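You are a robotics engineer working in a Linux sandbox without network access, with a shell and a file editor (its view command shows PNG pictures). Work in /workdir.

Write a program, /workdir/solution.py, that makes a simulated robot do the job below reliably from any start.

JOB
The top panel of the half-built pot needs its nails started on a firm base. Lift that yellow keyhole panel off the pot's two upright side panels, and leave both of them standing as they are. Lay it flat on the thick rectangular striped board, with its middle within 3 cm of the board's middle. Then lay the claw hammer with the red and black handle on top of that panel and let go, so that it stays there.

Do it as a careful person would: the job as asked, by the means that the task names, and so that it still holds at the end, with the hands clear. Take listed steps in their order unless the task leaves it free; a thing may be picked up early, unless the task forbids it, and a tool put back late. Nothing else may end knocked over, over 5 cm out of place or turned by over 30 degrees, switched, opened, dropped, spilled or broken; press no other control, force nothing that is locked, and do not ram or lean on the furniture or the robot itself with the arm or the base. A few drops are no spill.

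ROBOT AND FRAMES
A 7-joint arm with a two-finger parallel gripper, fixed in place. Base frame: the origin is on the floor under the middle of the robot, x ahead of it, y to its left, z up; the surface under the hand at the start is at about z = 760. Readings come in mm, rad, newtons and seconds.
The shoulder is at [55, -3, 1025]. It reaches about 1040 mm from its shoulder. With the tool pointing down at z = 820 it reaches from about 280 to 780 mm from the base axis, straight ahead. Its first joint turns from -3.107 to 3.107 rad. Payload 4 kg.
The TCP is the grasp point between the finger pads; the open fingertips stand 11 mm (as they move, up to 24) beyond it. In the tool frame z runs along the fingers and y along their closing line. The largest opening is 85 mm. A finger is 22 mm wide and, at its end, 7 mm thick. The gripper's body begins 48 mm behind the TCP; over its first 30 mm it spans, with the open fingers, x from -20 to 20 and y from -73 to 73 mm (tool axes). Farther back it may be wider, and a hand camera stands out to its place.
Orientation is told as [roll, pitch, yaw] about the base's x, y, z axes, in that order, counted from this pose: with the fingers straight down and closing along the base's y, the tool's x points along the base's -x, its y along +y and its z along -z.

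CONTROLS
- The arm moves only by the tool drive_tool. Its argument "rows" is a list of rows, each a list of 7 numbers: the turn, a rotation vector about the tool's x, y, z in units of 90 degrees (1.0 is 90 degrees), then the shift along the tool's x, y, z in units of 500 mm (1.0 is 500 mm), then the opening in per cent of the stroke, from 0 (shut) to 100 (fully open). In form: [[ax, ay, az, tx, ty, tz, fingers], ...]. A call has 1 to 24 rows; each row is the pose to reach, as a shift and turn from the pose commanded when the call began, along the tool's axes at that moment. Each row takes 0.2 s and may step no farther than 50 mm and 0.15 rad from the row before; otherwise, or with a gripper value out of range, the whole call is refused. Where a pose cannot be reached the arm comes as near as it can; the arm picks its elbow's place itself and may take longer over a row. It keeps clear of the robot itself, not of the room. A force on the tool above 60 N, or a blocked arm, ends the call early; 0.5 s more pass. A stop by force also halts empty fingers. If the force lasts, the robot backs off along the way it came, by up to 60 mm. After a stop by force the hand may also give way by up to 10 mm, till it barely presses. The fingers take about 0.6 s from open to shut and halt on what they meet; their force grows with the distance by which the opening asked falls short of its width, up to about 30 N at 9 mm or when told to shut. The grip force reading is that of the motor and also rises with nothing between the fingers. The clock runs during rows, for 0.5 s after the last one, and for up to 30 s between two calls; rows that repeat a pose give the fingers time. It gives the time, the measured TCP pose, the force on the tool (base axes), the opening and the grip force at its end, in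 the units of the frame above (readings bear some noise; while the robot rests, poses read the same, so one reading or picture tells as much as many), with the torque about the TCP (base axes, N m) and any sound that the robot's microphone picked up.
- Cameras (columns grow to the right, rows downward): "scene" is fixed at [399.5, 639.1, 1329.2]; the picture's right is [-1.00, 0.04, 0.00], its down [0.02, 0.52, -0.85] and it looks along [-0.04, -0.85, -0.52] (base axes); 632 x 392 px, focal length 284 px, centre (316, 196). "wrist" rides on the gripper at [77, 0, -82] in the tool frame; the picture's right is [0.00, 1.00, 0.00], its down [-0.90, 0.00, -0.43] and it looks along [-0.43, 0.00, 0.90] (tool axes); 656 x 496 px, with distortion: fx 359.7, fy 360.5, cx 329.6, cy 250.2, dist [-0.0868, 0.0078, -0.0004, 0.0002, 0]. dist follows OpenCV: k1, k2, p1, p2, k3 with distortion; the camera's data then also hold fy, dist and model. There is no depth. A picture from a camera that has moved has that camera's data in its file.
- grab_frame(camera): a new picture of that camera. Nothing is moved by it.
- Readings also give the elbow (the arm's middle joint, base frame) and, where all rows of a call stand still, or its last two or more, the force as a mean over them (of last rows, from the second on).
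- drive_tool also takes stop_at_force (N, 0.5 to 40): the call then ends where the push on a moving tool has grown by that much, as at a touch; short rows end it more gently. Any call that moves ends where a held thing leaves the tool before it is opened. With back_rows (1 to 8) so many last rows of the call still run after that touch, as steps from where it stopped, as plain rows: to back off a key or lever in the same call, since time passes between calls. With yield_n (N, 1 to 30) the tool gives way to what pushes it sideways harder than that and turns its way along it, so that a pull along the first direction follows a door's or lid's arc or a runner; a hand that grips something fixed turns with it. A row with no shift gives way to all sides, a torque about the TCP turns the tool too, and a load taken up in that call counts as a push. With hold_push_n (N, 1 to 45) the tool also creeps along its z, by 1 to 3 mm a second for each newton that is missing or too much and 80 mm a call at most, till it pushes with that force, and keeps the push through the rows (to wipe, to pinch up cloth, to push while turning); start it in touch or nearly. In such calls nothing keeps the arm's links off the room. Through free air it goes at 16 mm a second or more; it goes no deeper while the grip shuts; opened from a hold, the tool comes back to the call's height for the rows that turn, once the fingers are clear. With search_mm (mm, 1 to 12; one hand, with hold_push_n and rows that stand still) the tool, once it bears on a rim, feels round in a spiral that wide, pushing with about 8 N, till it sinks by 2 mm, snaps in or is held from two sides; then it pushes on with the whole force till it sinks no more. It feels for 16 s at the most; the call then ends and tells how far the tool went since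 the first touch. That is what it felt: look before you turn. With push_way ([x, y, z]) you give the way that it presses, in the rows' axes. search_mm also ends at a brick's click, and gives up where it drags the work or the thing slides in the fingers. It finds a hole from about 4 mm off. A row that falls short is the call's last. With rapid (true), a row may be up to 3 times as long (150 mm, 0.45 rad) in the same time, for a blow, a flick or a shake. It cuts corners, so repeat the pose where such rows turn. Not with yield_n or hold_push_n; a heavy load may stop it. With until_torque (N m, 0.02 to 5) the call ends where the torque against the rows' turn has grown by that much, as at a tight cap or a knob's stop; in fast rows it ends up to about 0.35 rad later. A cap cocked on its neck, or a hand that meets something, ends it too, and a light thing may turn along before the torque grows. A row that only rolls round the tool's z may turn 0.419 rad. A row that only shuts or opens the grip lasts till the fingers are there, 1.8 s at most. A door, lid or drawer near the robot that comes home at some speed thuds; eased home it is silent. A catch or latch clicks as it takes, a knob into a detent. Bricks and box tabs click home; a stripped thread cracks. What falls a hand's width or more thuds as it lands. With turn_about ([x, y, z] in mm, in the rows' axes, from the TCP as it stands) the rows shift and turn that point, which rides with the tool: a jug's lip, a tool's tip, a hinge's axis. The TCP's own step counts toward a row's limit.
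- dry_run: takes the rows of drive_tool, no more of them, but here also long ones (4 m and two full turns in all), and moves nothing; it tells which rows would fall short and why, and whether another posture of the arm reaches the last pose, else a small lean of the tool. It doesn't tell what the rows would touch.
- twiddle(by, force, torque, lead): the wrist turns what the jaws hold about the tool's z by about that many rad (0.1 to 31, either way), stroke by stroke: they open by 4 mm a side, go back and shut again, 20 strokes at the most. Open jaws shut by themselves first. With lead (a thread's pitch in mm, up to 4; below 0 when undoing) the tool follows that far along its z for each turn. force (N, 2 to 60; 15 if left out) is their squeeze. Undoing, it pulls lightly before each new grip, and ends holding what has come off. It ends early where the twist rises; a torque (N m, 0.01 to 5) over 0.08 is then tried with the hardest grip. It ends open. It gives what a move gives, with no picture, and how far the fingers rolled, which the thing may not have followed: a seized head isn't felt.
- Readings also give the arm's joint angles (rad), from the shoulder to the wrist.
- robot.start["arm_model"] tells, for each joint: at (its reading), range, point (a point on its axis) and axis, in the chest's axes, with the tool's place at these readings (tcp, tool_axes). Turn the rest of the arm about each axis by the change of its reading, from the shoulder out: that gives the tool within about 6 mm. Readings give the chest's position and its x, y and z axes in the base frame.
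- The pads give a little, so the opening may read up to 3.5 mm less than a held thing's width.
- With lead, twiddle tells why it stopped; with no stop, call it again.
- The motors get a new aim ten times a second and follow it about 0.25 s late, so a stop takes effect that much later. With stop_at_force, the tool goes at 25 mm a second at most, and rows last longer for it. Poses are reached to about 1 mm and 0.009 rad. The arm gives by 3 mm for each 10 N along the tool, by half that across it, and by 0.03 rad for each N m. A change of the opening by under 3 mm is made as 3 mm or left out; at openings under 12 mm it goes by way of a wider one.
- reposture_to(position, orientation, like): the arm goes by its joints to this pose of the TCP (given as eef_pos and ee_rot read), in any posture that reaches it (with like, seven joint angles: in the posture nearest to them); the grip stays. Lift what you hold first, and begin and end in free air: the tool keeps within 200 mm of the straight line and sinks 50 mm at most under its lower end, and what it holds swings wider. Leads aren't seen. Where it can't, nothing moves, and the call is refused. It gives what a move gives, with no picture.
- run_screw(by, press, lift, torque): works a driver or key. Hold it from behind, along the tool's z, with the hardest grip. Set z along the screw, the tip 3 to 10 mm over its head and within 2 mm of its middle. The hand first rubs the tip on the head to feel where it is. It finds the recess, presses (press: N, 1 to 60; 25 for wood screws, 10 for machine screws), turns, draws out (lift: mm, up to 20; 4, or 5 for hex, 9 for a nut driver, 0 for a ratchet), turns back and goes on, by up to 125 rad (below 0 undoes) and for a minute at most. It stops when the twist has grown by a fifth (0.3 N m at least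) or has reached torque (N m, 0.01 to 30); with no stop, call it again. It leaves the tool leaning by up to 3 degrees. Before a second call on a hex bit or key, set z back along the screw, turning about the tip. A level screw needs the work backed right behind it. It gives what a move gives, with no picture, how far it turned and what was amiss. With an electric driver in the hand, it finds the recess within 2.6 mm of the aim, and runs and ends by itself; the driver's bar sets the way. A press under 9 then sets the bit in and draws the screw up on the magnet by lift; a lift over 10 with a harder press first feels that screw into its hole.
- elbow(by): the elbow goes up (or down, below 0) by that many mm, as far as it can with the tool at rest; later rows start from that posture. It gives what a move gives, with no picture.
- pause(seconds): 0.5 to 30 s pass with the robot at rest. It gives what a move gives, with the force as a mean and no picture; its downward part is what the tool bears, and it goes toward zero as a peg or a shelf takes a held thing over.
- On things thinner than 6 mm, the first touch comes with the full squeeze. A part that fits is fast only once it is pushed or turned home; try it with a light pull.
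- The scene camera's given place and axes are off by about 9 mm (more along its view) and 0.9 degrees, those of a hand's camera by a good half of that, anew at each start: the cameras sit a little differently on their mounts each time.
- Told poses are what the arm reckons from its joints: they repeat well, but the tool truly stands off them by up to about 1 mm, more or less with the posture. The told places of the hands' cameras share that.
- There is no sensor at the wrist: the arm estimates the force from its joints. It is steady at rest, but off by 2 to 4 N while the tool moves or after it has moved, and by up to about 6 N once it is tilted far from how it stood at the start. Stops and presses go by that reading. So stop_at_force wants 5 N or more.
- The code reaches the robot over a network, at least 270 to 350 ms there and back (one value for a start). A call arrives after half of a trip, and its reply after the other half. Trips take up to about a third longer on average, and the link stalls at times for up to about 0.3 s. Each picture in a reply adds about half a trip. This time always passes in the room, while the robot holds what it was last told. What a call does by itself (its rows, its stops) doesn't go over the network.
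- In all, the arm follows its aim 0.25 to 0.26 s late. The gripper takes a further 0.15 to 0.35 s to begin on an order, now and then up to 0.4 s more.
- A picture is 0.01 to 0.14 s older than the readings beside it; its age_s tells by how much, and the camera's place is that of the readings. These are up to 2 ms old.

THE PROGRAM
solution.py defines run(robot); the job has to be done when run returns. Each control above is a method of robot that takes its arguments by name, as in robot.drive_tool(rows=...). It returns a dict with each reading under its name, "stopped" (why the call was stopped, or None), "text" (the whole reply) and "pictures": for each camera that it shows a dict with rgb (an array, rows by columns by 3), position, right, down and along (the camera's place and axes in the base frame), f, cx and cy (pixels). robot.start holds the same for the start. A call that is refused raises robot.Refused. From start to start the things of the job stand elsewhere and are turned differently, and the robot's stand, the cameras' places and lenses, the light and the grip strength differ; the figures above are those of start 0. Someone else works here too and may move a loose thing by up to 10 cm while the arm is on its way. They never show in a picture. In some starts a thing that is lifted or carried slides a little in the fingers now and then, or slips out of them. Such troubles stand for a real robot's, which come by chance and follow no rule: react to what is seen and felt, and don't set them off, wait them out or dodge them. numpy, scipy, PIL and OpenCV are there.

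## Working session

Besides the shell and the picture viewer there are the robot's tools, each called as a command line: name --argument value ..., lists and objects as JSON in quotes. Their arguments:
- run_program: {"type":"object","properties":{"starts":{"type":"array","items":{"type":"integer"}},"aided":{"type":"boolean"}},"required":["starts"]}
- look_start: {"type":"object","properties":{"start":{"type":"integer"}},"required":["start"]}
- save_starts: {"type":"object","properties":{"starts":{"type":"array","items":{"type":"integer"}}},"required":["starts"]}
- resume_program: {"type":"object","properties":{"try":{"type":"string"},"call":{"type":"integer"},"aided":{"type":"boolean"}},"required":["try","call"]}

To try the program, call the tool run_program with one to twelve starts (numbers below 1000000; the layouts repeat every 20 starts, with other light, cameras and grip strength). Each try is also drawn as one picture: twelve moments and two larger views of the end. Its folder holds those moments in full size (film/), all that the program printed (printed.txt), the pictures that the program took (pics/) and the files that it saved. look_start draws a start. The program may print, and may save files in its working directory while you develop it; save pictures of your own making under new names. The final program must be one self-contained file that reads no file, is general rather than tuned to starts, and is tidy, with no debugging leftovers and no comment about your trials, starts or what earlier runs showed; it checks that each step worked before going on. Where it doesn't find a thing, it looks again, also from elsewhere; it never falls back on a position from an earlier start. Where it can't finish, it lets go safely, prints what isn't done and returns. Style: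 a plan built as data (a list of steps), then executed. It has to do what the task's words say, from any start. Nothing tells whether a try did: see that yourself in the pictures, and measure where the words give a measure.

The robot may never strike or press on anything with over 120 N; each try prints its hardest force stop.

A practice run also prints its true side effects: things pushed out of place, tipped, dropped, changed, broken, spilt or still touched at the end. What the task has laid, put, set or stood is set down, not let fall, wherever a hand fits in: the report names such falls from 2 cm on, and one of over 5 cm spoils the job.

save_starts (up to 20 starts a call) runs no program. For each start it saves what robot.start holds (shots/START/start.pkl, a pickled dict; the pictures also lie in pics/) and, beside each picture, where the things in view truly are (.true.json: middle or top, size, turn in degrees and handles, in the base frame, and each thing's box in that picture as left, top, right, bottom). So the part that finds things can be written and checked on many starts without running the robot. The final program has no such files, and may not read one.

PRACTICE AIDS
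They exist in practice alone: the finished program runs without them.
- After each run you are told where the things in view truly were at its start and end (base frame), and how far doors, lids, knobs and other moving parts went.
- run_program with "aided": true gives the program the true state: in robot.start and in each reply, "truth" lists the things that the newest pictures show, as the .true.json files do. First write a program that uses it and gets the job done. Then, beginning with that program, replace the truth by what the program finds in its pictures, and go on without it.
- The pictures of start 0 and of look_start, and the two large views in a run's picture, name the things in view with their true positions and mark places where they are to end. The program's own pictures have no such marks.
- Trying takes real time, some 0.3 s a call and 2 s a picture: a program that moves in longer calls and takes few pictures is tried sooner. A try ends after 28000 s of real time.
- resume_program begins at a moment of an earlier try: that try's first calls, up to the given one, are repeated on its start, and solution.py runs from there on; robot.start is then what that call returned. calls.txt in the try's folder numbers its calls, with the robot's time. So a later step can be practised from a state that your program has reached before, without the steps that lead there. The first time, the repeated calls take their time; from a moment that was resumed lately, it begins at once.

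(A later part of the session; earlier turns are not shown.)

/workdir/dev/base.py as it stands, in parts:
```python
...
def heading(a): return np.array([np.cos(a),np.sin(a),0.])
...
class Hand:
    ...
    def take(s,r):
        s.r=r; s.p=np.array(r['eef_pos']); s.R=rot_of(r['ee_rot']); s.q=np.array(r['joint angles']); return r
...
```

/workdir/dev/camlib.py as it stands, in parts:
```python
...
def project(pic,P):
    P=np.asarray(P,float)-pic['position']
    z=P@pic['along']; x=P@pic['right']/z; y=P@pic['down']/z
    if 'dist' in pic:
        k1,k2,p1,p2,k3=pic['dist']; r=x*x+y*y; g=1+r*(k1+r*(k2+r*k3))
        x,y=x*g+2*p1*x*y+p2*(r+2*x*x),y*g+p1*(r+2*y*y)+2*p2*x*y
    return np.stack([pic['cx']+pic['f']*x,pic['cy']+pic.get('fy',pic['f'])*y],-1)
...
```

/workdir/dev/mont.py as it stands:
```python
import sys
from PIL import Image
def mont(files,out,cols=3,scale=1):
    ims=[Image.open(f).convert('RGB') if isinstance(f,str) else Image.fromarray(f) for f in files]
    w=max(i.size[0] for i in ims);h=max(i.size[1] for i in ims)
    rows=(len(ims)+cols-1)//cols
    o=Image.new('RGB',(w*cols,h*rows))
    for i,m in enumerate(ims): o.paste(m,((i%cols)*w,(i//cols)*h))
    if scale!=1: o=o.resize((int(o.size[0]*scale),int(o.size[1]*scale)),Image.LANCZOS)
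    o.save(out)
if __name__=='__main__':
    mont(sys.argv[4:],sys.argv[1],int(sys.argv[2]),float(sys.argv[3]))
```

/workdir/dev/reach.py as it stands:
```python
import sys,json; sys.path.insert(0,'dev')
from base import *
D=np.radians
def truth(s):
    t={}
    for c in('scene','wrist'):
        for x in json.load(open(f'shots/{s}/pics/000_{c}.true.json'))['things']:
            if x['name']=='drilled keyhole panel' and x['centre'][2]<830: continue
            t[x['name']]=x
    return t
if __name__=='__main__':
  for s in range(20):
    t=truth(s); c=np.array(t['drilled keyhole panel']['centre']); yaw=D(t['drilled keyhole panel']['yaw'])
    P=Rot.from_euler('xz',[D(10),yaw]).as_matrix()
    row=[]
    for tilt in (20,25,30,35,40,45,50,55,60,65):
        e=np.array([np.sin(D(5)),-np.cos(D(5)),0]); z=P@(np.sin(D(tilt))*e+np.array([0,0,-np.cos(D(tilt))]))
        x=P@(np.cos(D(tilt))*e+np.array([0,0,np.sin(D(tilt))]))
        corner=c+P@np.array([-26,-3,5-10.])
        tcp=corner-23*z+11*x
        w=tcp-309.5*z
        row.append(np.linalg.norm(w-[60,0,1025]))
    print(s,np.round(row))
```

View /workdir/pics/a.png

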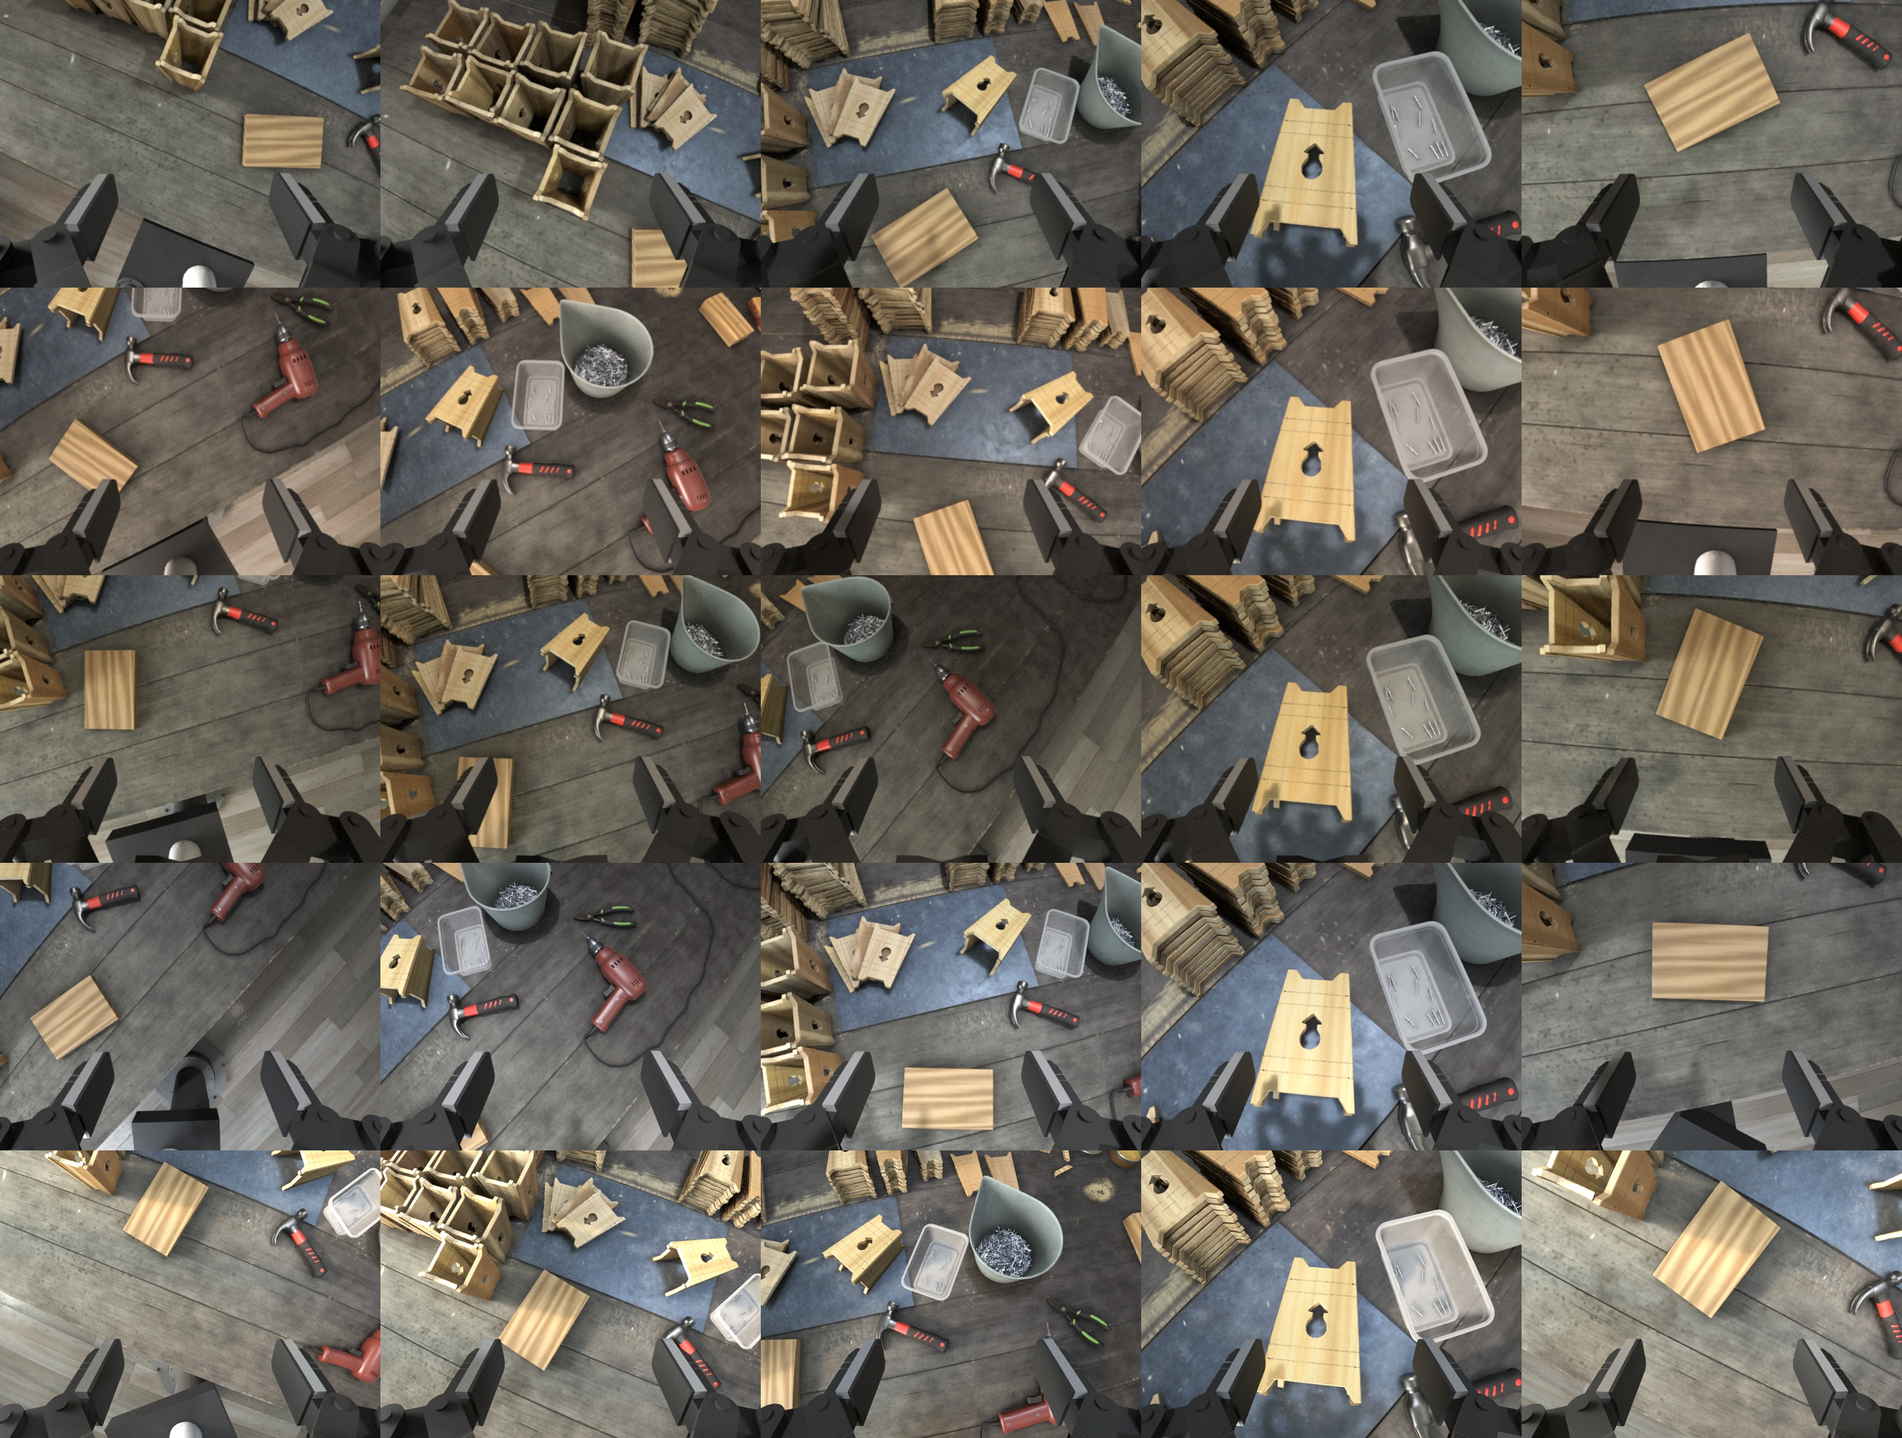

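```bash
cd /workdir; cat > dev/col.py <<'E'
import sys; sys.path.insert(0,'dev')
from base import *; from camlib import *; from reach import truth
D=np.radians
def hs(c):
    c=np.asarray(c,float); a=c[0]-(c[1]+c[2])/2; b=(c[1]-c[2])*.866
    return '%4.0f/%.2f/%3.0f'%(np.degrees(np.arctan2(b,a)),(c.max()-c.min())/c.max(),c.max())
for s in (1,2,3,4,5,6,7,8,10,12,13,19):
    V=pickle.load(open(f'runs/005_start{s}/views.pkl','rb')); t=truth(s)
    g=np.median(np.concatenate([v[2]['rgb'][:300].reshape(-1,3)+0. for v in (V[0],V[3])])/np.concatenate([v[2]['rgb'][:300].reshape(-1,3).mean(1,keepdims=True)+1 for v in (V[0],V[3])]),0); g/=g.mean()
    def col(i,P):
        uv=project(V[i][2],P).round().astype(int); ok=(uv[:,0]>=0)&(uv[:,0]<656)&(uv[:,1]>=0)&(uv[:,1]<496)
        if not ok.any(): return '      -      '
        return hs(np.median(V[i][2]['rgb'][uv[ok,1],uv[ok,0]],0)/g)
    c=np.array(t['drilled keyhole panel']['centre']); P=Rot.from_euler('xz',[D(9.5),D(t['drilled keyhole panel']['yaw'])]).as_matrix()
    G=np.array([[x,y,5] for x in range(-30,31,4) for y in range(-55,56,4)])
    b=np.array(t['scrap board']['centre'])+[0,0,8]; h=np.array(t['claw hammer']['centre']); a=D(t['claw hammer']['yaw'])
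    Rz=Rot.from_euler('z',D(t['drilled keyhole panel']['yaw']-38)).as_matrix()
    pile=c+Rz@[9,288,-37]
    i=1 if abs(np.arctan2(c[1],c[0])-np.arctan2(*V[1][2]['position'][1::-1]))<abs(np.arctan2(c[1],c[0])-np.arctan2(*V[2][2]['position'][1::-1])) else 2
    neck=h-30*heading(a)+8*heading(a+np.pi/2)+[0,0,8]
    print('%2d'%s,g.round(2),'pan',col(i,c+G@P.T),col(4,c+G@P.T),col(5,c+G@P.T),'pile',col(i,pile+G*.6),'board',col(7,b+G),'neck',col(6,neck+G*.15),'tab',col(7,b+[-150,0,-25]+G),col(6,h+[-60,60,-13]+G*.5))
E
python3 dev/col.py
```

```text
 1 [1.04 1.02 0.94] pan   40/0.32/207   39/0.31/207   40/0.33/103 pile   37/0.19/183 board   35/0.31/190 neck    2/0.66/223 tab   30/0.00/112 -110/0.02/ 98
 2 [1.1  1.   0.89] pan   45/0.29/209   43/0.29/212   38/0.28/184 pile   44/0.20/186 board   36/0.30/192 neck    2/0.69/191 tab   58/0.02/112 -172/0.01/110
 3 [1.04 1.02 0.94] pan   48/0.27/245   45/0.28/233   27/0.17/182 pile   39/0.20/218 board   35/0.29/199 neck    3/0.64/244 tab  165/0.02/111  138/0.00/128
 4 [1.01 1.02 0.97] pan   42/0.31/196   41/0.29/201  151/0.02/ 98 pile   41/0.19/169 board   35/0.32/152 neck    1/0.60/199 tab   73/0.04/ 83 -146/0.02/ 85
 5 [1.04 1.02 0.94] pan   47/0.28/237   48/0.26/226   33/0.18/133 pile   42/0.19/210 board   36/0.28/195 neck    3/0.57/229 tab  143/0.02/115 -180/0.01/118
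 6 [1.01 1.02 0.97] pan   55/0.14/253   50/0.22/252   37/0.20/162 pile   41/0.19/244 board   36/0.29/239 neck    2/0.39/253 tab  119/0.02/141 -139/0.01/134
 7 [1.08 1.02 0.9 ] pan   40/0.36/180   40/0.34/200   12/0.12/109 pile   39/0.25/158 board   36/0.32/160 neck    2/0.61/203 tab  175/0.03/108 -139/0.01/101
 8 [1.02 1.02 0.96] pan   44/0.28/205   42/0.27/204   34/0.27/165 pile   37/0.20/173 board   34/0.30/166 neck    2/0.67/201 tab  107/0.01/ 90 -107/0.02/ 97
10 [1.08 1.01 0.91] pan   44/0.28/215   44/0.27/232 -136/0.02/146 pile   42/0.19/198 board   34/0.29/185 neck    1/0.50/235 tab   99/0.01/102 -134/0.01/118
12 [1.02 1.01 0.98] pan   44/0.29/228   44/0.27/243   14/0.10/173 pile   40/0.18/218 board   33/0.29/184 neck    1/0.58/236 tab  131/0.01/106 -121/0.01/117
13 [1.04 1.02 0.94] pan   56/0.17/228   59/0.15/243   31/0.15/203 pile   45/0.14/226 board   34/0.28/204 neck    2/0.61/240 tab   77/0.03/ 82 -134/0.02/134
19 [1.04 1.01 0.95] pan   46/0.27/241   46/0.27/238   33/0.28/187 pile   44/0.14/176 board   33/0.32/236 neck    2/0.50/245 tab  178/0.03/130 -153/0.03/123
```

```bash
cd /workdir; mkdir -p src; cat > src/1_geometry.py <<'E'
"""Move the pot's keyhole panel onto the striped board, then lay the hammer on it.

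The panel is wider than the jaws, so it is pinched between its keyhole and one long
edge. All things are found with the hand camera, whose mount is first measured
against the fingers. Lengths are in mm and angles in rad.
"""
from collections import namedtuple

import cv2
import numpy as np
from scipy.ndimage import map_coordinates
from scipy.optimize import least_squares
from scipy.spatial.transform import Rotation

UP = np.array([0.0, 0.0, 1.0])
TABLE_Z = 760.0

# The robot.
TOOL_DOWN = np.diag([-1.0, 1.0, -1.0])
STROKE = 85.0
PAD_HALF_WIDTH = 11.0
PAD_LENGTH = 37.5
CAMERA_AT = np.array([77.0, 0.0, -81.5])
CAMERA_LEAN = 0.444


# ---------------------------------------------------------------- geometry

class Pose(namedtuple("Pose", "p R")):
    """A place and a set of axes."""

    def at(self, points):
        return np.asarray(points, float) @ self.R.T + self.p

    def times(self, other):
        return Pose(self.at(other.p), self.R @ other.R)

    def inverse(self):
        return Pose(-self.R.T @ self.p, self.R.T)

    def moved(self, shift):
        return Pose(self.p + shift, self.R)

    @property
    def yaw(self):
        return azimuth(self.R[:, 0])

    @property
    def tilt(self):
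        return np.arccos(np.clip(self.R[2, 2], -1, 1))


def turn(vector):
    return Rotation.from_rotvec(vector).as_matrix()


def turn_of(matrix):
    return Rotation.from_matrix(matrix).as_rotvec()


def heading(angle):
    return np.array([np.cos(angle), np.sin(angle), 0.0])


def azimuth(vector):
    return np.arctan2(vector[1], vector[0])


def wrap(angle):
    return (angle + np.pi) % (2 * np.pi) - np.pi


def flat_distance(a, b):
    return np.hypot(a[0] - b[0], a[1] - b[1])


def lying(place, yaw, slope=0.0):
    """A thing turned by yaw, with its y axis raised by slope."""
    return Pose(np.asarray(place, float), turn(yaw * UP) @ turn([slope, 0, 0]))


def tool_axes(yaw, lean):
    """Fingers down and leaning toward yaw, with the camera on that side."""
    return turn((yaw + np.pi) * UP) @ turn([0, lean, 0]) @ TOOL_DOWN


def tip_reach(opening):
    """How far the fingertips stand beyond the TCP; their links swing on an arc."""
    return np.sqrt(57.15 ** 2 - (opening / 2 - 4.9) ** 2) - 32.6


class Shape:
    """A flat thing with a mirror-symmetric outline; its origin is mid top face."""

    def __init__(self, half_outline, thickness, half_hole=()):
        self.thickness = thickness
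        self.corners = self._mirrored(half_outline)
        rims = [self._rim(self.corners, 1)]
        if half_hole:
            rims.append(self._rim(self._mirrored(half_hole), -1))
        self.points, self.normals = (np.concatenate(part) for part in zip(*rims))
        self.in_hole = np.arange(len(self.points)) >= len(rims[0][0])

    @staticmethod
    def _mirrored(half):
        return np.array([(x, y, 0.0) for x, y in half]
                        + [(-x, y, 0.0) for x, y in half[::-1] if x])

    @staticmethod
    def _rim(corners, outward):
        points, normals = [], []
        for a, b in zip(corners, np.roll(corners, -1, 0)):
            length = np.linalg.norm(b - a)
            count = max(1, int(length / 5) - 1)
            for k in range(count):
                points.append(a + (b - a) * (k + 1) / (count + 1))
                normals.append(outward * np.cross(UP, b - a) / length)
        return np.array(points), np.array(normals)


# The things. The panel's y axis points to its wide end.
PANEL = Shape(
    [(36.2, 66), (46.3, 80), (53, 80), (39, -80), (27.9, -80), (18.5, -68)], 10.0,
    [(2.7, 19.4), (7.4, 17), (10.6, 12.6), (11.6, 7.6), (10.3, 2.2), (6.3, -4.4),
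     (6.3, -9.3), (11.5, -10), (0, -23)])
BOARD = Shape([(65, 100), (65, -100)], 25.0)
BOARD_TOP = TABLE_Z + BOARD.thickness
POT_TOP = TABLE_Z + 81.0
POT_SLOPE = 0.166

# The hammer's origin is the middle of its red neck; its x axis runs down the handle.
HAMMER_RADIUS = 13.0
HAMMER_STRIPES = (40.0, 52.0, 64.0, 76.0)
HAMMER_DOT = 103.0
E
cat > src/2_vision.py <<'E'


# ---------------------------------------------------------------- pictures

def to_pixels(points, lens):
    """Pixels of points that are given in a camera's own axes."""
    depth = np.maximum(points[..., 2], 1.0)
    x, y = points[..., 0] / depth, points[..., 1] / depth
    k1, k2, p1, p2, k3 = lens["dist"]
    r = x * x + y * y
    gain = 1 + r * (k1 + r * (k2 + r * k3))
    u = x * gain + 2 * p1 * x * y + p2 * (r + 2 * x * x)
    v = y * gain + p1 * (r + 2 * y * y) + 2 * p2 * x * y
    return np.stack([lens["cx"] + lens["f"] * u, lens["cy"] + lens["fy"] * v], -1)


def sample(image, pixels, order=1):
    return map_coordinates(image, [pixels[..., 1], pixels[..., 0]], order=order, mode="nearest")


def pixel_normals(project, points, along):
    """Pixels of edge points, and the unit normals of those edges in the picture."""
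    pixels = project(points)
    tangent = project(points + along) - pixels
    tangent /= np.linalg.norm(tangent, axis=1, keepdims=True) + 1e-9
    return pixels, np.stack([tangent[:, 1], -tangent[:, 0]], 1)


def steps_across(image, pixels, normals, span):
    """Offsets along the normals, and by how much the image falls at each of them."""
    offsets = np.arange(-span - 1, span + 1.01, 0.25)
    profile = sample(image, pixels[:, None] + offsets[:, None] * normals[:, None])
    return offsets[4:-4], profile[:, :-8] - profile[:, 8:]


def strongest(offsets, strength):
    """Offset and height of the peak in each row."""
    peak = strength.max(1)
    near = np.abs(offsets - offsets[strength.argmax(1)][:, None]) <= 1.0
    weight = np.clip(strength - 0.7 * peak[:, None], 0, None) * near + 1e-12
    return (weight * offsets).sum(1) / weight.sum(1), peak


def told_camera(picture):
    axes = np.column_stack([picture["right"], picture["down"], picture["along"]])
    return Pose(np.array(picture["position"], float), Rotation.from_matrix(axes).as_matrix())


def pad_edges(opening):
    """Points on the finger pads' visible edges, their directions and their finger."""
    tip, x = tip_reach(opening), PAD_HALF_WIDTH
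    back = tip - PAD_LENGTH
    edges = [((x, 7.3, back + 3), (x, 7.3, tip - 5), 8),
             ((x, 2.1, back + 3), (x, 2.1, tip - 5), 8),
             ((-x, 0.6, back + 3), (-x, 0.6, tip - 5), 12),
             ((-6, 0.6, tip), (6, 0.6, tip), 8),
             ((x, 2.8, back), (x, 6.5, back), 5),
             ((-8, 0.6, back), (8, 0.6, back), 6),
             ((x - 0.9, 2.2, tip - 0.9), (x - 0.9, 6, tip - 0.9), 5)]
    rows = []
    for side in (-1, 1):
        for a, b, count in edges:
            a, b = ((np.array(end) + [0, opening / 2, 0]) * [1, side, 1] for end in (a, b))
            rows += [[*point, *(b - a) / np.linalg.norm(b - a), side]
                     for point in np.linspace(a, b, count)]
    rows = np.array(rows)
    return rows[:, :3], rows[:, 3:6], rows[:, 6]


class HandCamera:
    """The hand camera's true mount and its white balance."""

    def __init__(self, start):
        picture = start["pictures"]["wrist"]
        self.lens = {key: picture[key] for key in ("f", "fy", "cx", "cy", "dist")}
        self.told = tool_pose(start).inverse().times(told_camera(picture))
        self.error = np.zeros(6)
        self.white = np.ones(3)

    def mount(self, error=None):
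        error = self.error if error is None else error
        return self.told.times(Pose(error[:3], turn(error[3:])))

    def pixels(self, tool_points, error=None):
        return to_pixels(self.mount(error).inverse().at(tool_points), self.lens)

    def balance(self, pictures):
        """Take the commonest tint, that of the bench, as grey."""
        rgb = np.concatenate([p["rgb"][:280:4, ::4].reshape(-1, 3) for p in pictures]) + 1.0
        tint = rgb / rgb.mean(1, keepdims=True)
        white = np.median(tint, 0)
        for _ in range(8):
            white = np.average(tint, 0, np.exp(-((tint - white) ** 2).sum(1) / 0.004) + 1e-12)
        self.white = white

    def calibrate(self, pictures, opening):
        """Fit the mount to the pads as they show in pictures with different grounds."""
        images = [cv2.GaussianBlur(np.log(p["rgb"].mean(2) + 12.0), (0, 0), 0.6) for p in pictures]
        points, along, side = pad_edges(opening)
        pixels, normals = pixel_normals(lambda p: self.pixels(p, np.zeros(6)), points, along)
        shifts = np.mgrid[-44:45, -44:45].reshape(2, -1).T
        spots = pixels[:, None] + shifts
        votes = sum(np.tanh(np.abs(sample(image, spots + normals[:, None])
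                                   - sample(image, spots - normals[:, None])) / 0.2)
                    for image in images)
        best = {s: shifts[votes[side == s].sum(0).argmax()] for s in (-1, 1)}
        target = pixels + np.array([best[s] for s in side])
        weight = np.ones(len(points))
        doubt = np.array([5, 5, 5, 0.008, 0.008, 0.008])

        def misses(error):
            return ((self.pixels(points, error) - target) * normals).sum(1)

        for span in (0, 3, 2, 2):
            if span:
                pixels, normals = pixel_normals(self.pixels, points, along)
                found = [steps_across(image, pixels, normals, span) for image in images]
                offset, peak = strongest(found[0][0], np.mean([np.abs(f[1]) for f in found], 0))
                target, weight = pixels + offset[:, None] * normals, np.tanh(peak / 0.12)
            self.error = least_squares(lambda e: np.r_[weight * misses(e), 0.8 * e / doubt],
                                       self.error, loss="soft_l1", f_scale=0.7, x_scale=doubt).x
        return np.mean((np.abs(misses(self.error)) < 1.0) & (weight > 0.4))


def tool_pose(reading):
    axes = Rotation.from_euler("xyz", reading["ee_rot"]).as_matrix() @ TOOL_DOWN
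    return Pose(np.array(reading["eef_pos"], float), axes)


class View:
    """One picture of the hand camera, with the fingers masked out."""

    def __init__(self, picture, camera, opening):
        self.lens = camera.lens
        self.tool = told_camera(picture).times(camera.told.inverse())
        self.eye = self.tool.times(camera.mount())
        self.to_eye = self.eye.inverse()
        rgb = cv2.GaussianBlur((picture["rgb"] / camera.white).astype(np.float32), (0, 0), 0.6)
        r, g, b = np.moveaxis(rgb, 2, 0)
        self.light = g
        self.yellow = (r + g) / 2 - b
        self.wood = (self.yellow > 0.07 * g + 4) & (r - g < 1.8 * (g - b))
        self.red = np.where(np.abs(g - b) < 0.4 * (r - g), (r - g) / (r + 25), 0)
        self.free = np.zeros(g.shape, np.uint8)
        self.free[3:-8, 3:-3] = 1
        self._hide_fingers(opening)

    def _hide_fingers(self, opening):
        tip, y = tip_reach(opening), opening / 2
        pad = [(13, y - 1.5, tip + 1), (13, y + 9, tip + 1), (9, y + 17, tip - 8),
               (13, y - 1.5, tip - 40), (14, y + 20, tip - 36)]
        links = [(20, y - 3, tip - 42), (18, y + 36, tip - 30), (20, 78, -52), (20, 2, -62)]
        for side in (-1, 1):
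            for part in (pad, links):
                self.hide(self.tool.at([(sx * a, side * b, c) for a, b, c in part for sx in (-1, 1)]))

    def hide(self, corners):
        """Mask out the convex body with these corners."""
        corners = np.asarray(corners)
        share = np.linspace(0, 1, 5)[:, None, None, None]
        points = (corners[:, None] * share + corners * (1 - share)).reshape(-1, 3)
        hull = cv2.convexHull(np.clip(self.project(points), -3000, 3000).astype(np.int32))
        cv2.fillConvexPoly(self.free, hull, 0)

    def project(self, points):
        return to_pixels(self.to_eye.at(points), self.lens)

    def shows(self, pixels):
        return sample(self.free, pixels, 0) > 0

    def on_level(self, pixel, z):
        """The point at height z that a pixel shows."""
        lens = self.lens
        matrix = np.array([[lens["f"], 0, lens["cx"]], [0, lens["fy"], lens["cy"]], [0, 0, 1]])
        x, y = cv2.undistortPoints(np.array([[pixel]], float), matrix, np.array(lens["dist"]))[0, 0]
        ray = self.eye.R @ [x, y, 1.0]
        return self.eye.p + ray * (z - self.eye.p[2]) / min(ray[2], -0.05)

    def scale(self, point):
        """Pixels per mm at that point."""
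        return self.lens["f"] / max(self.to_eye.at(point)[2], 30.0)


# ---------------------------------------------------------------- finding things

Fit = namedtuple("Fit", "pose support seen")


def rim_points(view, shape, pose):
    """The rim that bounds a shape in this view: for the board, the foot of a near side."""
    points = shape.points.copy()
    facing = ((pose.inverse().at(view.eye.p) - points) * shape.normals).sum(1) > 0
    if shape is BOARD:
        points[facing, 2] -= shape.thickness
    return points, facing


def fit_outline(view, shape, pose, slack, level=False):
    """Refine a pose, right to about slack mm, on the picture's edges.

    With level, the thing keeps its height and tilt. Gives the share of the visible rim
    that lies on an edge, and the share of the rim that is visible.
    """
    free = [0, 1, 5] if level else [0, 1, 2, 3, 4, 5]
    doubt = np.array([30, 30, 30, 0.3, 0.3, 0.3])[free]
    along = np.cross(shape.normals, UP)
    widest = max(3.0, slack * view.scale(pose.p))

    def stepped(step):
        full = np.zeros(6)
        full[free] = step
        return Pose(pose.p + full[:3], turn(full[3:]) @ pose.R)

    for span in (widest, 0.7 * widest, max(3.0, 0.4 * widest), 3.0, 2.0, 2.0):
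        points, facing = rim_points(view, shape, pose)
        pixels, normals = pixel_normals(view.project, pose.at(points), along @ pose.R.T)
        seen = view.shows(pixels + span * normals) & view.shows(pixels - span * normals)
        offsets, yellow = steps_across(view.yellow, pixels, normals, round(span))
        _, light = steps_across(view.light, pixels, normals, round(span))
        strength = np.maximum(yellow, 0) + np.maximum(light, 0) * (0.15 if shape is BOARD else 0.6)
        offset, peak = strongest(offsets, strength * (1 - 0.3 * (offsets / span) ** 2))
        good = seen & (peak > 4.0)
        if good.sum() < 15:
            return Fit(pose, 0.0, seen.mean())
        weight = good * np.tanh(peak / 12.0) * np.where(facing, 0.5, 1.0)
        target = pixels + offset[:, None] * normals

        def misses(step):
            return ((view.project(stepped(step).at(points)) - target) * normals).sum(1)

        step = least_squares(lambda s: np.r_[weight * misses(s), s / doubt], np.zeros(len(free)),
                             loss="cauchy", f_scale=max(0.5, span / 4), x_scale=doubt, max_nfev=12).x
        on_edge = good & (np.abs(misses(step)) < max(0.9, 0.6 * view.scale(pose.p)))
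        pose = stepped(step)
    return Fit(pose, on_edge.sum() / seen.sum(), seen.mean())


def likely_poses(view, shape, z, slope, near, radius, count):
    """Poses, best first, at which the shape's rim parts wood from a darker or greyer ground."""
    cell, margin = 2.0, 130.0
    size = int(2 * (radius + margin) / cell)
    origin = np.array([near[0], near[1]]) - radius - margin
    grid = np.moveaxis(np.indices((size, size)), 0, 2) * cell + origin
    pixels = view.project(np.dstack([grid, np.full((size, size), z)])).astype(np.float32)

    def from_above(image):
        return cv2.remap(image.astype(np.float32), pixels, None, cv2.INTER_LINEAR)

    free = from_above(view.free) > 0.99
    wood = from_above(view.wood) * free
    tone = wood + (0.0 if shape is BOARD else 2.5) * np.log(from_above(view.light) + 20)
    tone = np.where(free, tone, np.nan).astype(np.float32).ravel()
    shown = cv2.blur(free.astype(np.float32), (35, 35))
    woody = (cv2.blur(wood, (35, 35)) > 0.6 * shown) & (shown > (0.3 if radius > 200 else -1))
    woody |= (shown < 0.3) & (radius <= 200)
    places = grid[::3, ::3][woody[::3, ::3]]
    places = places[np.linalg.norm(places - near[:2], axis=1) < radius]
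    if not len(places):
        return []
    yaws = np.arange(0, np.pi if shape is BOARD else 2 * np.pi, np.radians(6))
    probes = np.array([shape.points[::2] + side * 5.0 * shape.normals[::2] for side in (-1, 1)])
    scores = []
    for yaw in yaws:
        turned = lying([0, 0, 0], yaw, slope).at(probes)
        stretch = (view.eye.p[2] - z) / (view.eye.p[2] - z - turned[..., 2:])
        spots = (places[:, None, None] + turned[..., :2] - view.eye.p[:2]) * stretch + view.eye.p[:2]
        index = np.clip(((spots - origin) / cell + 0.5).astype(np.int32), 0, size - 1)
        values = tone[index[..., 0] * size + index[..., 1]]
        scores.append(np.nansum(np.clip(values[:, 0] - values[:, 1], -1, 1), 1))
    scores, poses = np.array(scores), []
    while len(poses) < count and scores.max() > 0:
        i, j = np.unravel_index(scores.argmax(), scores.shape)
        poses.append(lying([*places[j], z], yaws[i], slope))
        scores[np.ix_(np.abs(wrap(yaws - yaws[i])) < 0.35,
                      np.linalg.norm(places - places[j], axis=1) < 25)] = 0
    return poses


def search(view, shape, z, slope=0.0, near=None, radius=130.0):
    """Fits of a shape whose top is at about height z, round a place or anywhere in view."""
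    if near is None:
        near, radius = view.on_level((330, 170), z), 1.1 * (view.eye.p[2] - z)
    starts = likely_poses(view, shape, z, slope, near, radius, 8 if radius > 200 else 4)
    fits = [fit_outline(view, shape, pose, 9.0, level=True) for pose in starts]
    if shape is PANEL:
        fits = [fit_outline(view, shape, fit.pose, 4.0) for fit in fits]
    return sorted(fits, key=lambda fit: -fit.support * np.sqrt(fit.seen))


def share_of(view, mask, pose, half_x, half_y):
    """The mean of an image over the visible part of a rectangle on a thing's top."""
    grid = np.mgrid[-half_x:half_x:15j, -half_y:half_y:21j, 0:0:1j].reshape(3, -1).T
    pixels = view.project(pose.at(grid))
    pixels = pixels[view.shows(pixels)]
    return sample(mask.astype(np.float32), pixels).mean() if len(pixels) else np.nan


def find_hammer(view, z):
    """The hammer with its axis at height z: a red neck, red stripes and a red dot in a row."""
    red = ((view.red > 0.2) & (view.free > 0)).astype(np.uint8)
    count, _, stats, centres = cv2.connectedComponentsWithStats(red)
    blobs = []
    for k in range(1, count):
        place = view.on_level(centres[k], z)
        ray = (view.eye.p - place) / np.linalg.norm(view.eye.p - place)
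        area = stats[k, cv2.CC_STAT_AREA] / view.scale(place) ** 2 * abs(ray @ view.eye.R[:, 2])
        blobs.append((centres[k], place, area))
    best, best_score = None, 0.0
    for _, neck, area in blobs:
        if not 300 < area < 1300:
            continue
        for centre, _, dot_area in blobs:
            way = view.on_level(centre, z + HAMMER_RADIUS) - neck
            length = np.hypot(way[0], way[1])
            if not (20 < dot_area < 220 and 0.85 < length / HAMMER_DOT < 1.17):
                continue
            pose = lying(neck, azimuth(way))
            score = hammer_score(view, pose, length / HAMMER_DOT)
            if score > max(best_score, 0.6):
                best, best_score = (pose, length / HAMMER_DOT), score
    return best


def hammer_score(view, pose, scale):
    """How well the stripes, and the black grip between them and the dot, fit a pose."""
    def redness(xs, y=0.0):
        points = [(scale * x, y, HAMMER_RADIUS) for x in xs]
        return sample(view.red, view.project(pose.at(points)))

    stripes = np.mean([redness(x + np.arange(-5, 6)).max() > 0.13 for x in HAMMER_STRIPES])
    plain = np.mean(np.r_[redness((26, 29, 87, 91)), redness((88, 100), 11), redness((88, 100), -11)] < 0.13)
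    return stripes * plain
E
cat > dev/lib.py <<'E'
import glob,pickle,sys,time,json
sys.path.insert(0,'/workdir/dev')
exec(''.join(open(f).read() for f in sorted(glob.glob('/workdir/src/[12]*.py'))))
from mont import mont
from reach import truth
D=np.radians
E
cat > dev/t_cal.py <<'E'
exec(open('dev/lib.py').read())
st=pickle.load(open('shots/0/start.pkl','rb'))
V=pickle.load(open('runs/002_start0/views.pkl','rb'))
cam=HandCamera(st); print(cam.told)
print('BA',np.load('dev/cam0.npy')[6:12].round(4))
for sel in ([0,1,2],[8,9,11],[3,4,5],range(12)):
    cam=HandCamera(st); q=cam.calibrate([V[i]['pictures']['wrist'] for i in sel],85.1); print(round(q,2),cam.error.round(4))
x=np.load('dev/cam0.npy')[6:12]
pts=np.array([[0,0,20.],[0,40,10],[0,-40,10]]); print('diff in tool', (cam.mount(x).times(cam.mount().inverse()).at(pts)-pts).round(2))
ims=[]
for s in (1,2,3,4,5,6,7,8,10,12,13,19):
    st=pickle.load(open(f'shots/{s}/start.pkl','rb')); V=pickle.load(open(f'runs/005_start{s}/views.pkl','rb'))
    out=[]
    for pics in ([st['pictures']['wrist'],V[0][2]],[V[i][2] for i in (1,2,3)],[V[i][2] for i in (4,6,7)]):
        cam=HandCamera(st); t=time.time(); q=cam.calibrate(pics,85.1); out.append((q,cam.mount().inverse().at([0,0,20])))
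    cam2=HandCamera(st); q=cam2.calibrate([V[5][2]],45.2); out.append((q,cam2.mount().inverse().at([0,0,20])))
    print(s,cam.told.p.round(1),cam.error[:3].round(1),np.degrees(cam.error[3:]).round(2),[round(o[0],2) for o in out],[(o[1]-out[2][1]).round(1).tolist() for o in (out[0],out[1],out[3])],round(time.time()-t,2))
    if s in(1,6,19):
      for i,w in((4,85),(5,45.2)):
        cam.balance([V[0][2],V[3][2]]); v=View(V[i][2],cam,w); im=V[i][2]['rgb'].copy(); im[v.free==0]=im[v.free==0]*.7+[0,50,0]
        for p in cam.pixels(pad_edges(w)[0]): im[int(round(p[1])),int(round(p[0]))]=(255,0,0)
        ims.append(im[230:])
mont(ims,'pics/a.png',2,1.2)
E
python3 dev/t_cal.py 2>&1 | sed 's/np.float64//g'
```

```text
Pose(p=array([ 76.9       ,  -0.33799911, -81.000838  ]), R=array([[ 3.29399410e-05, -9.02399762e-01, -4.30899836e-01],
       [ 9.99999788e-01,  3.10170179e-04, -5.73120574e-04],
       [ 6.50836149e-04, -4.30899726e-01,  9.02399580e-01]]))
BA [ 4.5646e+00  5.0848e+00 -2.1713e+00  1.3000e-03  8.1000e-03  7.1000e-03]
0.83 [ 5.1284  3.3984 -2.2659 -0.0109  0.0094  0.    ]
0.79 [ 4.0593e+00  4.0564e+00 -2.2324e+00 -2.4000e-03  1.4400e-02 -7.7000e-03]
0.71 [ 4.3105e+00  4.1403e+00 -2.1813e+00 -1.8000e-03  1.2300e-02 -7.4000e-03]
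0.8 [ 4.7180e+00  3.9257e+00 -2.3078e+00 -5.2000e-03  1.1100e-02 -3.0000e-03]
diff in tool [[-0.37 -0.75  0.11]
 [-0.85 -0.77  0.05]
 [-0.02 -0.76  0.18]]
1 [ 77.2   0.3 -80.9] [-1.7  5.5  2.2] [-0.95 -0.02  0.31] [(0.97), (0.93), (0.78), (0.78)] [[0.1, 0.3, 0.3], [0.1, 0.3, 0.3], [0.1, 0.5, 0.6]] 0.27
2 [ 77.3  -0.  -81. ] [-0.4 -5.1 -3.5] [-0.54  0.14 -0.06] [(0.94), (0.87), (0.73), (0.73)] [[0.0, -0.2, 1.5], [0.0, -0.2, 1.3], [0.0, 0.1, 1.7]] 0.25
3 [ 77.1  -0.6 -81.2] [ 1.7 -4.2 -8.1] [-0.06  0.05 -1.68] [(0.68), (0.47), (0.66), (0.75)] [[-0.6, -0.8, 0.6], [-2.3, 1.0, -2.3], [-1.0, -0.7, 2.9]] 0.25
4 [ 76.4  -0.3 -81.1] [-0.6 -1.7 -3.7] [ 0.08 -0.22 -0.13] [(0.63), (0.62), (0.68), (0.84)] [[-0.2, -0.2, 0.1], [0.1, -0.3, -0.0], [0.0, -0.3, 1.8]] 0.24
5 [ 77.1   0.4 -81.1] [-0.2  2.2  0.7] [-0.12 -0.13 -0.75] [(0.9), (0.93), (0.88), (0.88)] [[0.0, 0.0, 0.0], [0.0, 0.0, 0.0], [0.0, 0.4, 0.4]] 0.24
6 [ 76.7  -0.3 -81.1] [-3.8 -0.3 -3.7] [-0.17 -0.1  -2.82] [(0.67), (0.62), (0.62), (0.69)] [[-1.7, -1.9, 2.1], [-0.1, 0.0, -0.2], [-1.8, -1.4, 3.9]] 0.25
7 [ 77.6   0.  -81. ] [ 1.9 -1.9 -7.4] [-0.5   0.39 -0.88] [(0.54), (0.56), (0.56), (0.51)] [[-1.0, 1.0, -1.9], [0.2, -0.1, -0.1], [2.3, -1.1, -9.4]] 0.26
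8 [ 76.5  -0.2 -81. ] [-1.1 -7.  -7.9] [-0.11 -0.07  0.06] [(0.78), (0.64), (0.65), (0.82)] [[-0.3, 0.1, 0.4], [-0.0, 0.0, -0.2], [0.1, -0.1, 1.4]] 0.25
10 [ 77.   -0.1 -80.9] [-1.3 -2.4 -1.5] [-0.07  0.26 -0.53] [(0.88), (0.9), (0.87), (0.9)] [[-0.0, -0.1, 0.0], [-0.0, 0.0, 0.1], [-0.0, 0.4, 0.7]] 0.26
12 [ 77.2   0.2 -81.1] [ 1.2 -2.3 -1.1] [-0.41  0.52  0.24] [(0.88), (0.93), (0.81), (0.88)] [[-0.0, 0.2, 0.2], [0.0, 0.2, 0.2], [-0.0, 0.6, 0.9]] 0.27
13 [ 76.3   0.  -80.8] [-0.2 -6.5 -8.4] [-0.36  0.6  -0.92] [(0.54), (0.79), (0.66), (0.79)] [[0.8, -0.4, -1.0], [-0.3, -0.7, 1.4], [-0.7, -0.9, 3.5]] 0.27
19 [ 77.3   0.  -80.9] [-3.9 -0.3 -1.2] [ 0.51 -0.05 -0.17] [(0.77), (0.88), (0.93), (0.88)] [[-0.2, 0.2, -0.4], [-0.1, -0.0, -0.2], [0.0, 0.5, 0.7]] 0.26
```

View /workdir/pics/a.png

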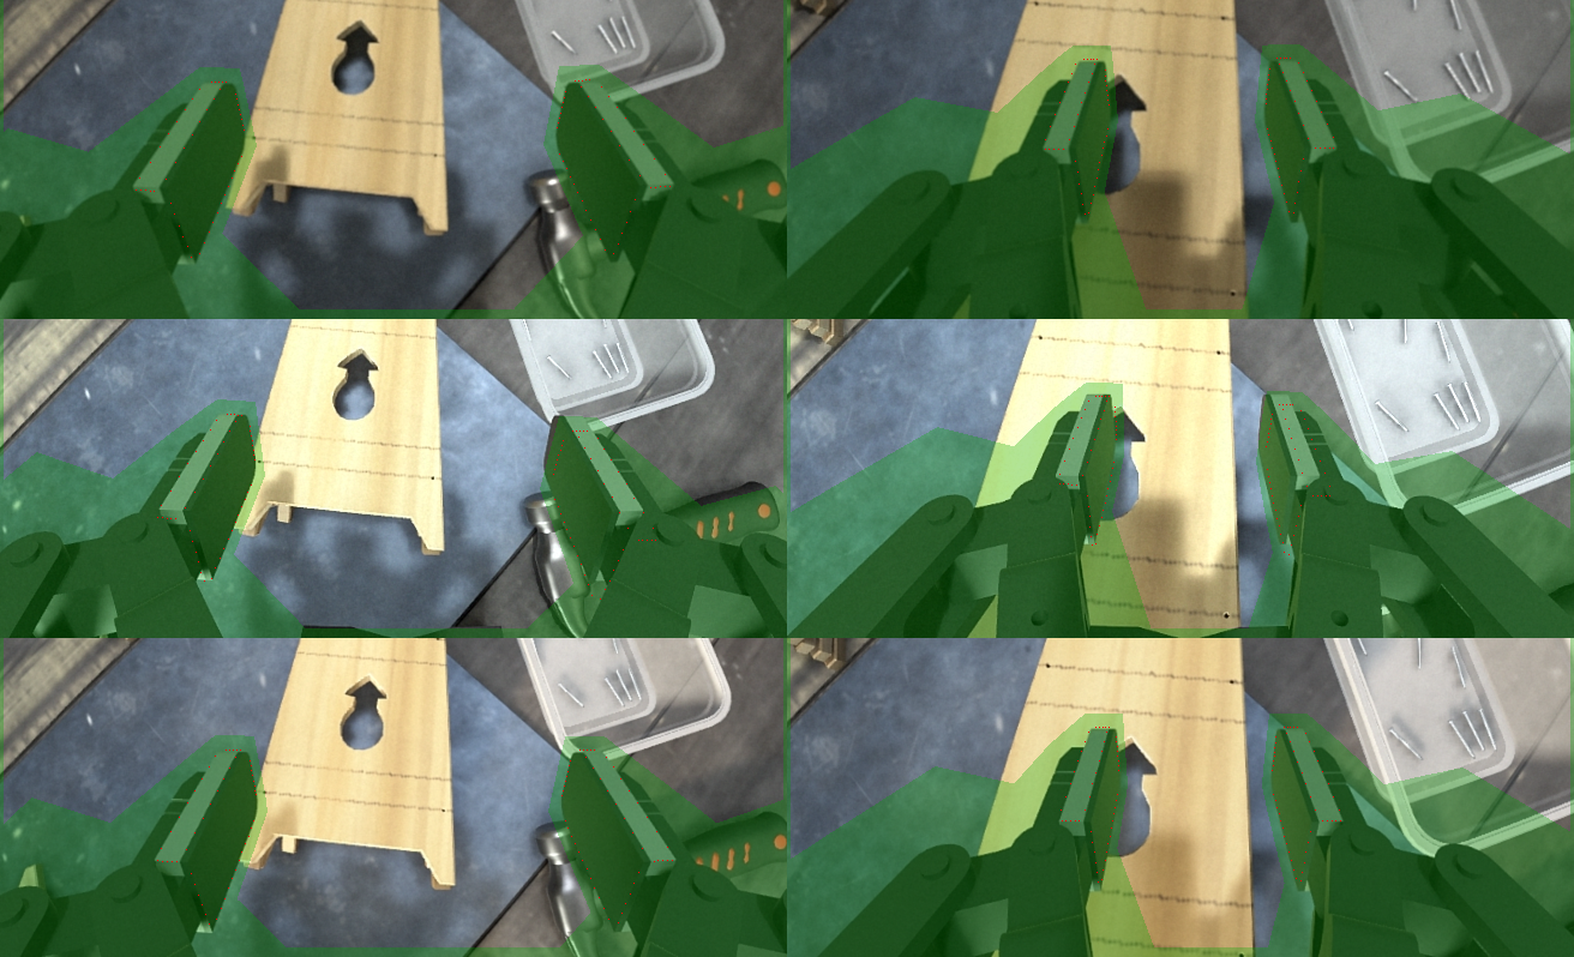

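```bash
cd /workdir; python3 - <<'E'
import re
s=open('src/2_vision.py').read()
a=s.index('def pad_edges'); b=s.index('class HandCamera')
s=s[:a]+'''def pad_edges(opening):
    """Points on the pads' visible edges: place, direction, brighter side and finger."""
    rows = []
    for side in (-1, 1):
        for a, b, bright, count in PAD_EDGES:
            a, b = ((np.array(end) + [0, opening / 2, tip_reach(opening)]) * [1, side, 1]
                    for end in (a, b))
            rows += [[*point, *(b - a) / np.linalg.norm(b - a), *np.multiply(bright, [1, side, 1]), side]
                     for point in np.linspace(a, b, count)]
    rows = np.array(rows)
    return rows[:, :3], rows[:, 3:6], rows[:, 6:9], rows[:, 9]


'''+s[b:]
a=s.index('    def calibrate'); b=s.index('def tool_pose')
s=s[:a]+'''    def calibrate(self, pictures, opening):
        """Fit the mount to the pads in these pictures; gives the share of edges that fit."""
        images = [cv2.GaussianBlur(np.log(p["rgb"].mean(2, dtype=np.float32) + 12), (0, 0), 0.6)
                  for p in pictures]
        points, along, bright, side = pad_edges(opening)
        one_way = bright.any(1)
        doubt = np.array([5, 5, 5, 0.007, 0.007, 0.007])

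        def edges_at(error):
            pixels, normals = pixel_normals(lambda p: self.pixels(p, error), points, along)
            to_bright = ((self.pixels(points + bright, error) - pixels) * normals).sum(1)
            return pixels, np.where(to_bright[:, None] > 0, -normals, normals)

        def signed(fall):
            return np.where(one_way.reshape(-1, *[1] * (fall.ndim - 1)), fall, np.abs(fall))

        def shifted_targets(depth):
            pixels, normals = edges_at(np.array([0, 0, depth, 0, 0, 0.0]))
            votes = 0
            for image in images:
                before, after = (np.array([cv2.getRectSubPix(image, (91, 91), tuple(p)) for p in spots])
                                 for spots in (pixels - normals, pixels + normals))
                votes = votes + np.tanh(signed(before - after) / 0.2)
            maps = [votes[side == s].sum(0) for s in (-1, 1)]
            both = sum(cv2.dilate(m, np.ones((7, 5), np.uint8)) for m in maps)
            v, u = np.unravel_index(both.argmax(), both.shape)
            window = np.zeros_like(both)
            window[max(v - 3, 0):v + 4, max(u - 2, 0):u + 3] = 1
            shifts = [np.array(cv2.minMaxLoc((m + 1e3) * window)[3]) - 45 for m in maps]
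            return both.max(), pixels + np.where(side[:, None] < 0, *shifts), normals

        def misses(error):
            return ((self.pixels(points, error) - target) * normals).sum(1)

        _, target, normals = max(map(shifted_targets, np.arange(-16, 16.1, 1.0)), key=lambda r: r[0])
        weight = np.ones(len(points))
        for span in (0, 3, 2, 2):
            if span:
                pixels, normals = edges_at(self.error)
                found = [steps_across(image, pixels, normals, span) for image in images]
                offset, peak = strongest(found[0][0], np.mean([signed(f[1]) for f in found], 0))
                target, weight = pixels + offset[:, None] * normals, np.tanh(np.maximum(peak, 0) / 0.12)
            self.error = least_squares(lambda e: np.r_[weight * misses(e), 0.8 * e / doubt], self.error,
                                       loss="soft_l1", f_scale=0.7, x_scale=doubt).x
        return np.mean((np.abs(misses(self.error)) < 1.0) & (weight > 0.4))


'''+s[b:]
open('src/2_vision.py','w').write(s)
s=open('src/1_geometry.py').read()
s=s.replace('PAD_LENGTH = 37.5\n','')
s=s.replace('CAMERA_LEAN = 0.444\n','''CAMERA_LEAN = 0.444
# A pad's edges, from the middle of its tip: two ends, the brighter side, points to take.
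PAD_EDGES = (
    ((11.0, 7.3, -34.5), (11.0, 7.3, -13.0), (0, -1, 0), 8),
    ((11.0, 2.1, -34.5), (11.0, 2.1, -5.0), (0, 1, 0), 8),
    ((-11.0, 0.6, -34.5), (-11.0, 0.6, -5.0), (-1, 0, 0), 12),
    ((-6.0, 0.6, 0.0), (6.0, 0.6, 0.0), (0, 0, 1), 8),
    ((11.0, 2.8, -37.5), (11.0, 6.5, -37.5), (0, 0, 1), 6),
    ((-8.0, 0.6, -37.5), (8.0, 0.6, -37.5), (0, 0, 1), 6),
    ((10.1, 2.2, -0.9), (10.1, 6.0, -0.9), (0, 0, 0), 6))
''')
open('src/1_geometry.py','w').write(s)
E
cat > dev/t_cal2.py <<'E'
exec(open('dev/lib.py').read())
# per-edge residuals, and panel error against the truth
idx=np.concatenate([np.full(e[3],i) for i,e in enumerate(PAD_EDGES)]*2)
RES={85:[],45:[]}; E=[]; T=[]
for s in (1,2,3,4,5,6,7,8,10,12,13,19):
    st=pickle.load(open(f'shots/{s}/start.pkl','rb')); V=pickle.load(open(f'runs/005_start{s}/views.pkl','rb'))
    out=[]
    for pics in ([st['pictures']['wrist'],V[0][2]],[V[i][2] for i in (4,6,7)],[V[i][2] for i in (0,1,2,3,4)]):
        cam=HandCamera(st); t=time.time(); q=cam.calibrate(pics,85.1); out.append((q,cam.mount().inverse().at([0,0,20])))
    dt=time.time()-t
    cam.balance([V[0][2],V[3][2]]); E.append(cam.error)
    T+=[tool_pose(v[1]).inverse().times(told_camera(v[2])).p for v in V]
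    for w,pics in((85.1,[V[i][2] for i in (0,1,2,3,4,6,7)]),(V[5][1]['width'],[V[5][2]])):
        P,A,B,S=pad_edges(w); px,n=pixel_normals(cam.pixels,P,A); n*=np.where(((cam.pixels(P+B+[0,0,1e-3])-px)*n).sum(1)>0,-1,1)[:,None]
        f=[steps_across(cv2.GaussianBlur(np.log(p['rgb'].mean(2)+12),(0,0),.6),px,n,3) for p in pics]
        o,pk=strongest(f[0][0],np.mean([np.where(B.any(1)[:,None],x[1],abs(x[1])) for x in f],0))
        RES[round(w/10-.01)*10+5].append([[np.median(o[(idx==i)&(S==sd)]) for i in range(7)] for sd in(-1,1)])
    t=truth(s)['drilled keyhole panel']; yaw=D(t['yaw']-.2)
    true=lying(np.array(t['centre'])+([.5,.5,-.2] if t['yaw']==38 else [0,0,-.2]),yaw,D(9.5)); true=true.moved(5*true.R[:,2])
    o=[]
    for i,w in((4,85),(5,45.2)):
        v=View(V[i][2],cam,w); f=fit_outline(v,PANEL,true,5); d=true.inverse().times(f.pose); o.append((d.p.round(1).tolist(),np.degrees(turn_of(d.R)).round(1).tolist(),round(f.support,2),round(f.seen,2)))
    print(s,[round(x[0],2) for x in out],[(x[1]-out[2][1]).round(1).tolist() for x in out[:2]],o)
print(dt,np.mean(E,0).round(4),np.std(E,0).round(4),np.mean(T,0),np.std(T,0))
for w in RES: print(w,np.median(RES[w],0).round(2))
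E
python3 dev/t_cal2.py 2>&1 | sed 's/np.float64//g'
```

```text
Traceback (most recent call last):
  File "/workdir/dev/t_cal2.py", line 17, in <module>
    RES[round(w/10-.01)*10+5].append([[np.median(o[(idx==i)&(S==sd)]) for i in range(7)] for sd in(-1,1)])
    ~~~^^^^^^^^^^^^^^^^^^^^^^
KeyError: 55
```

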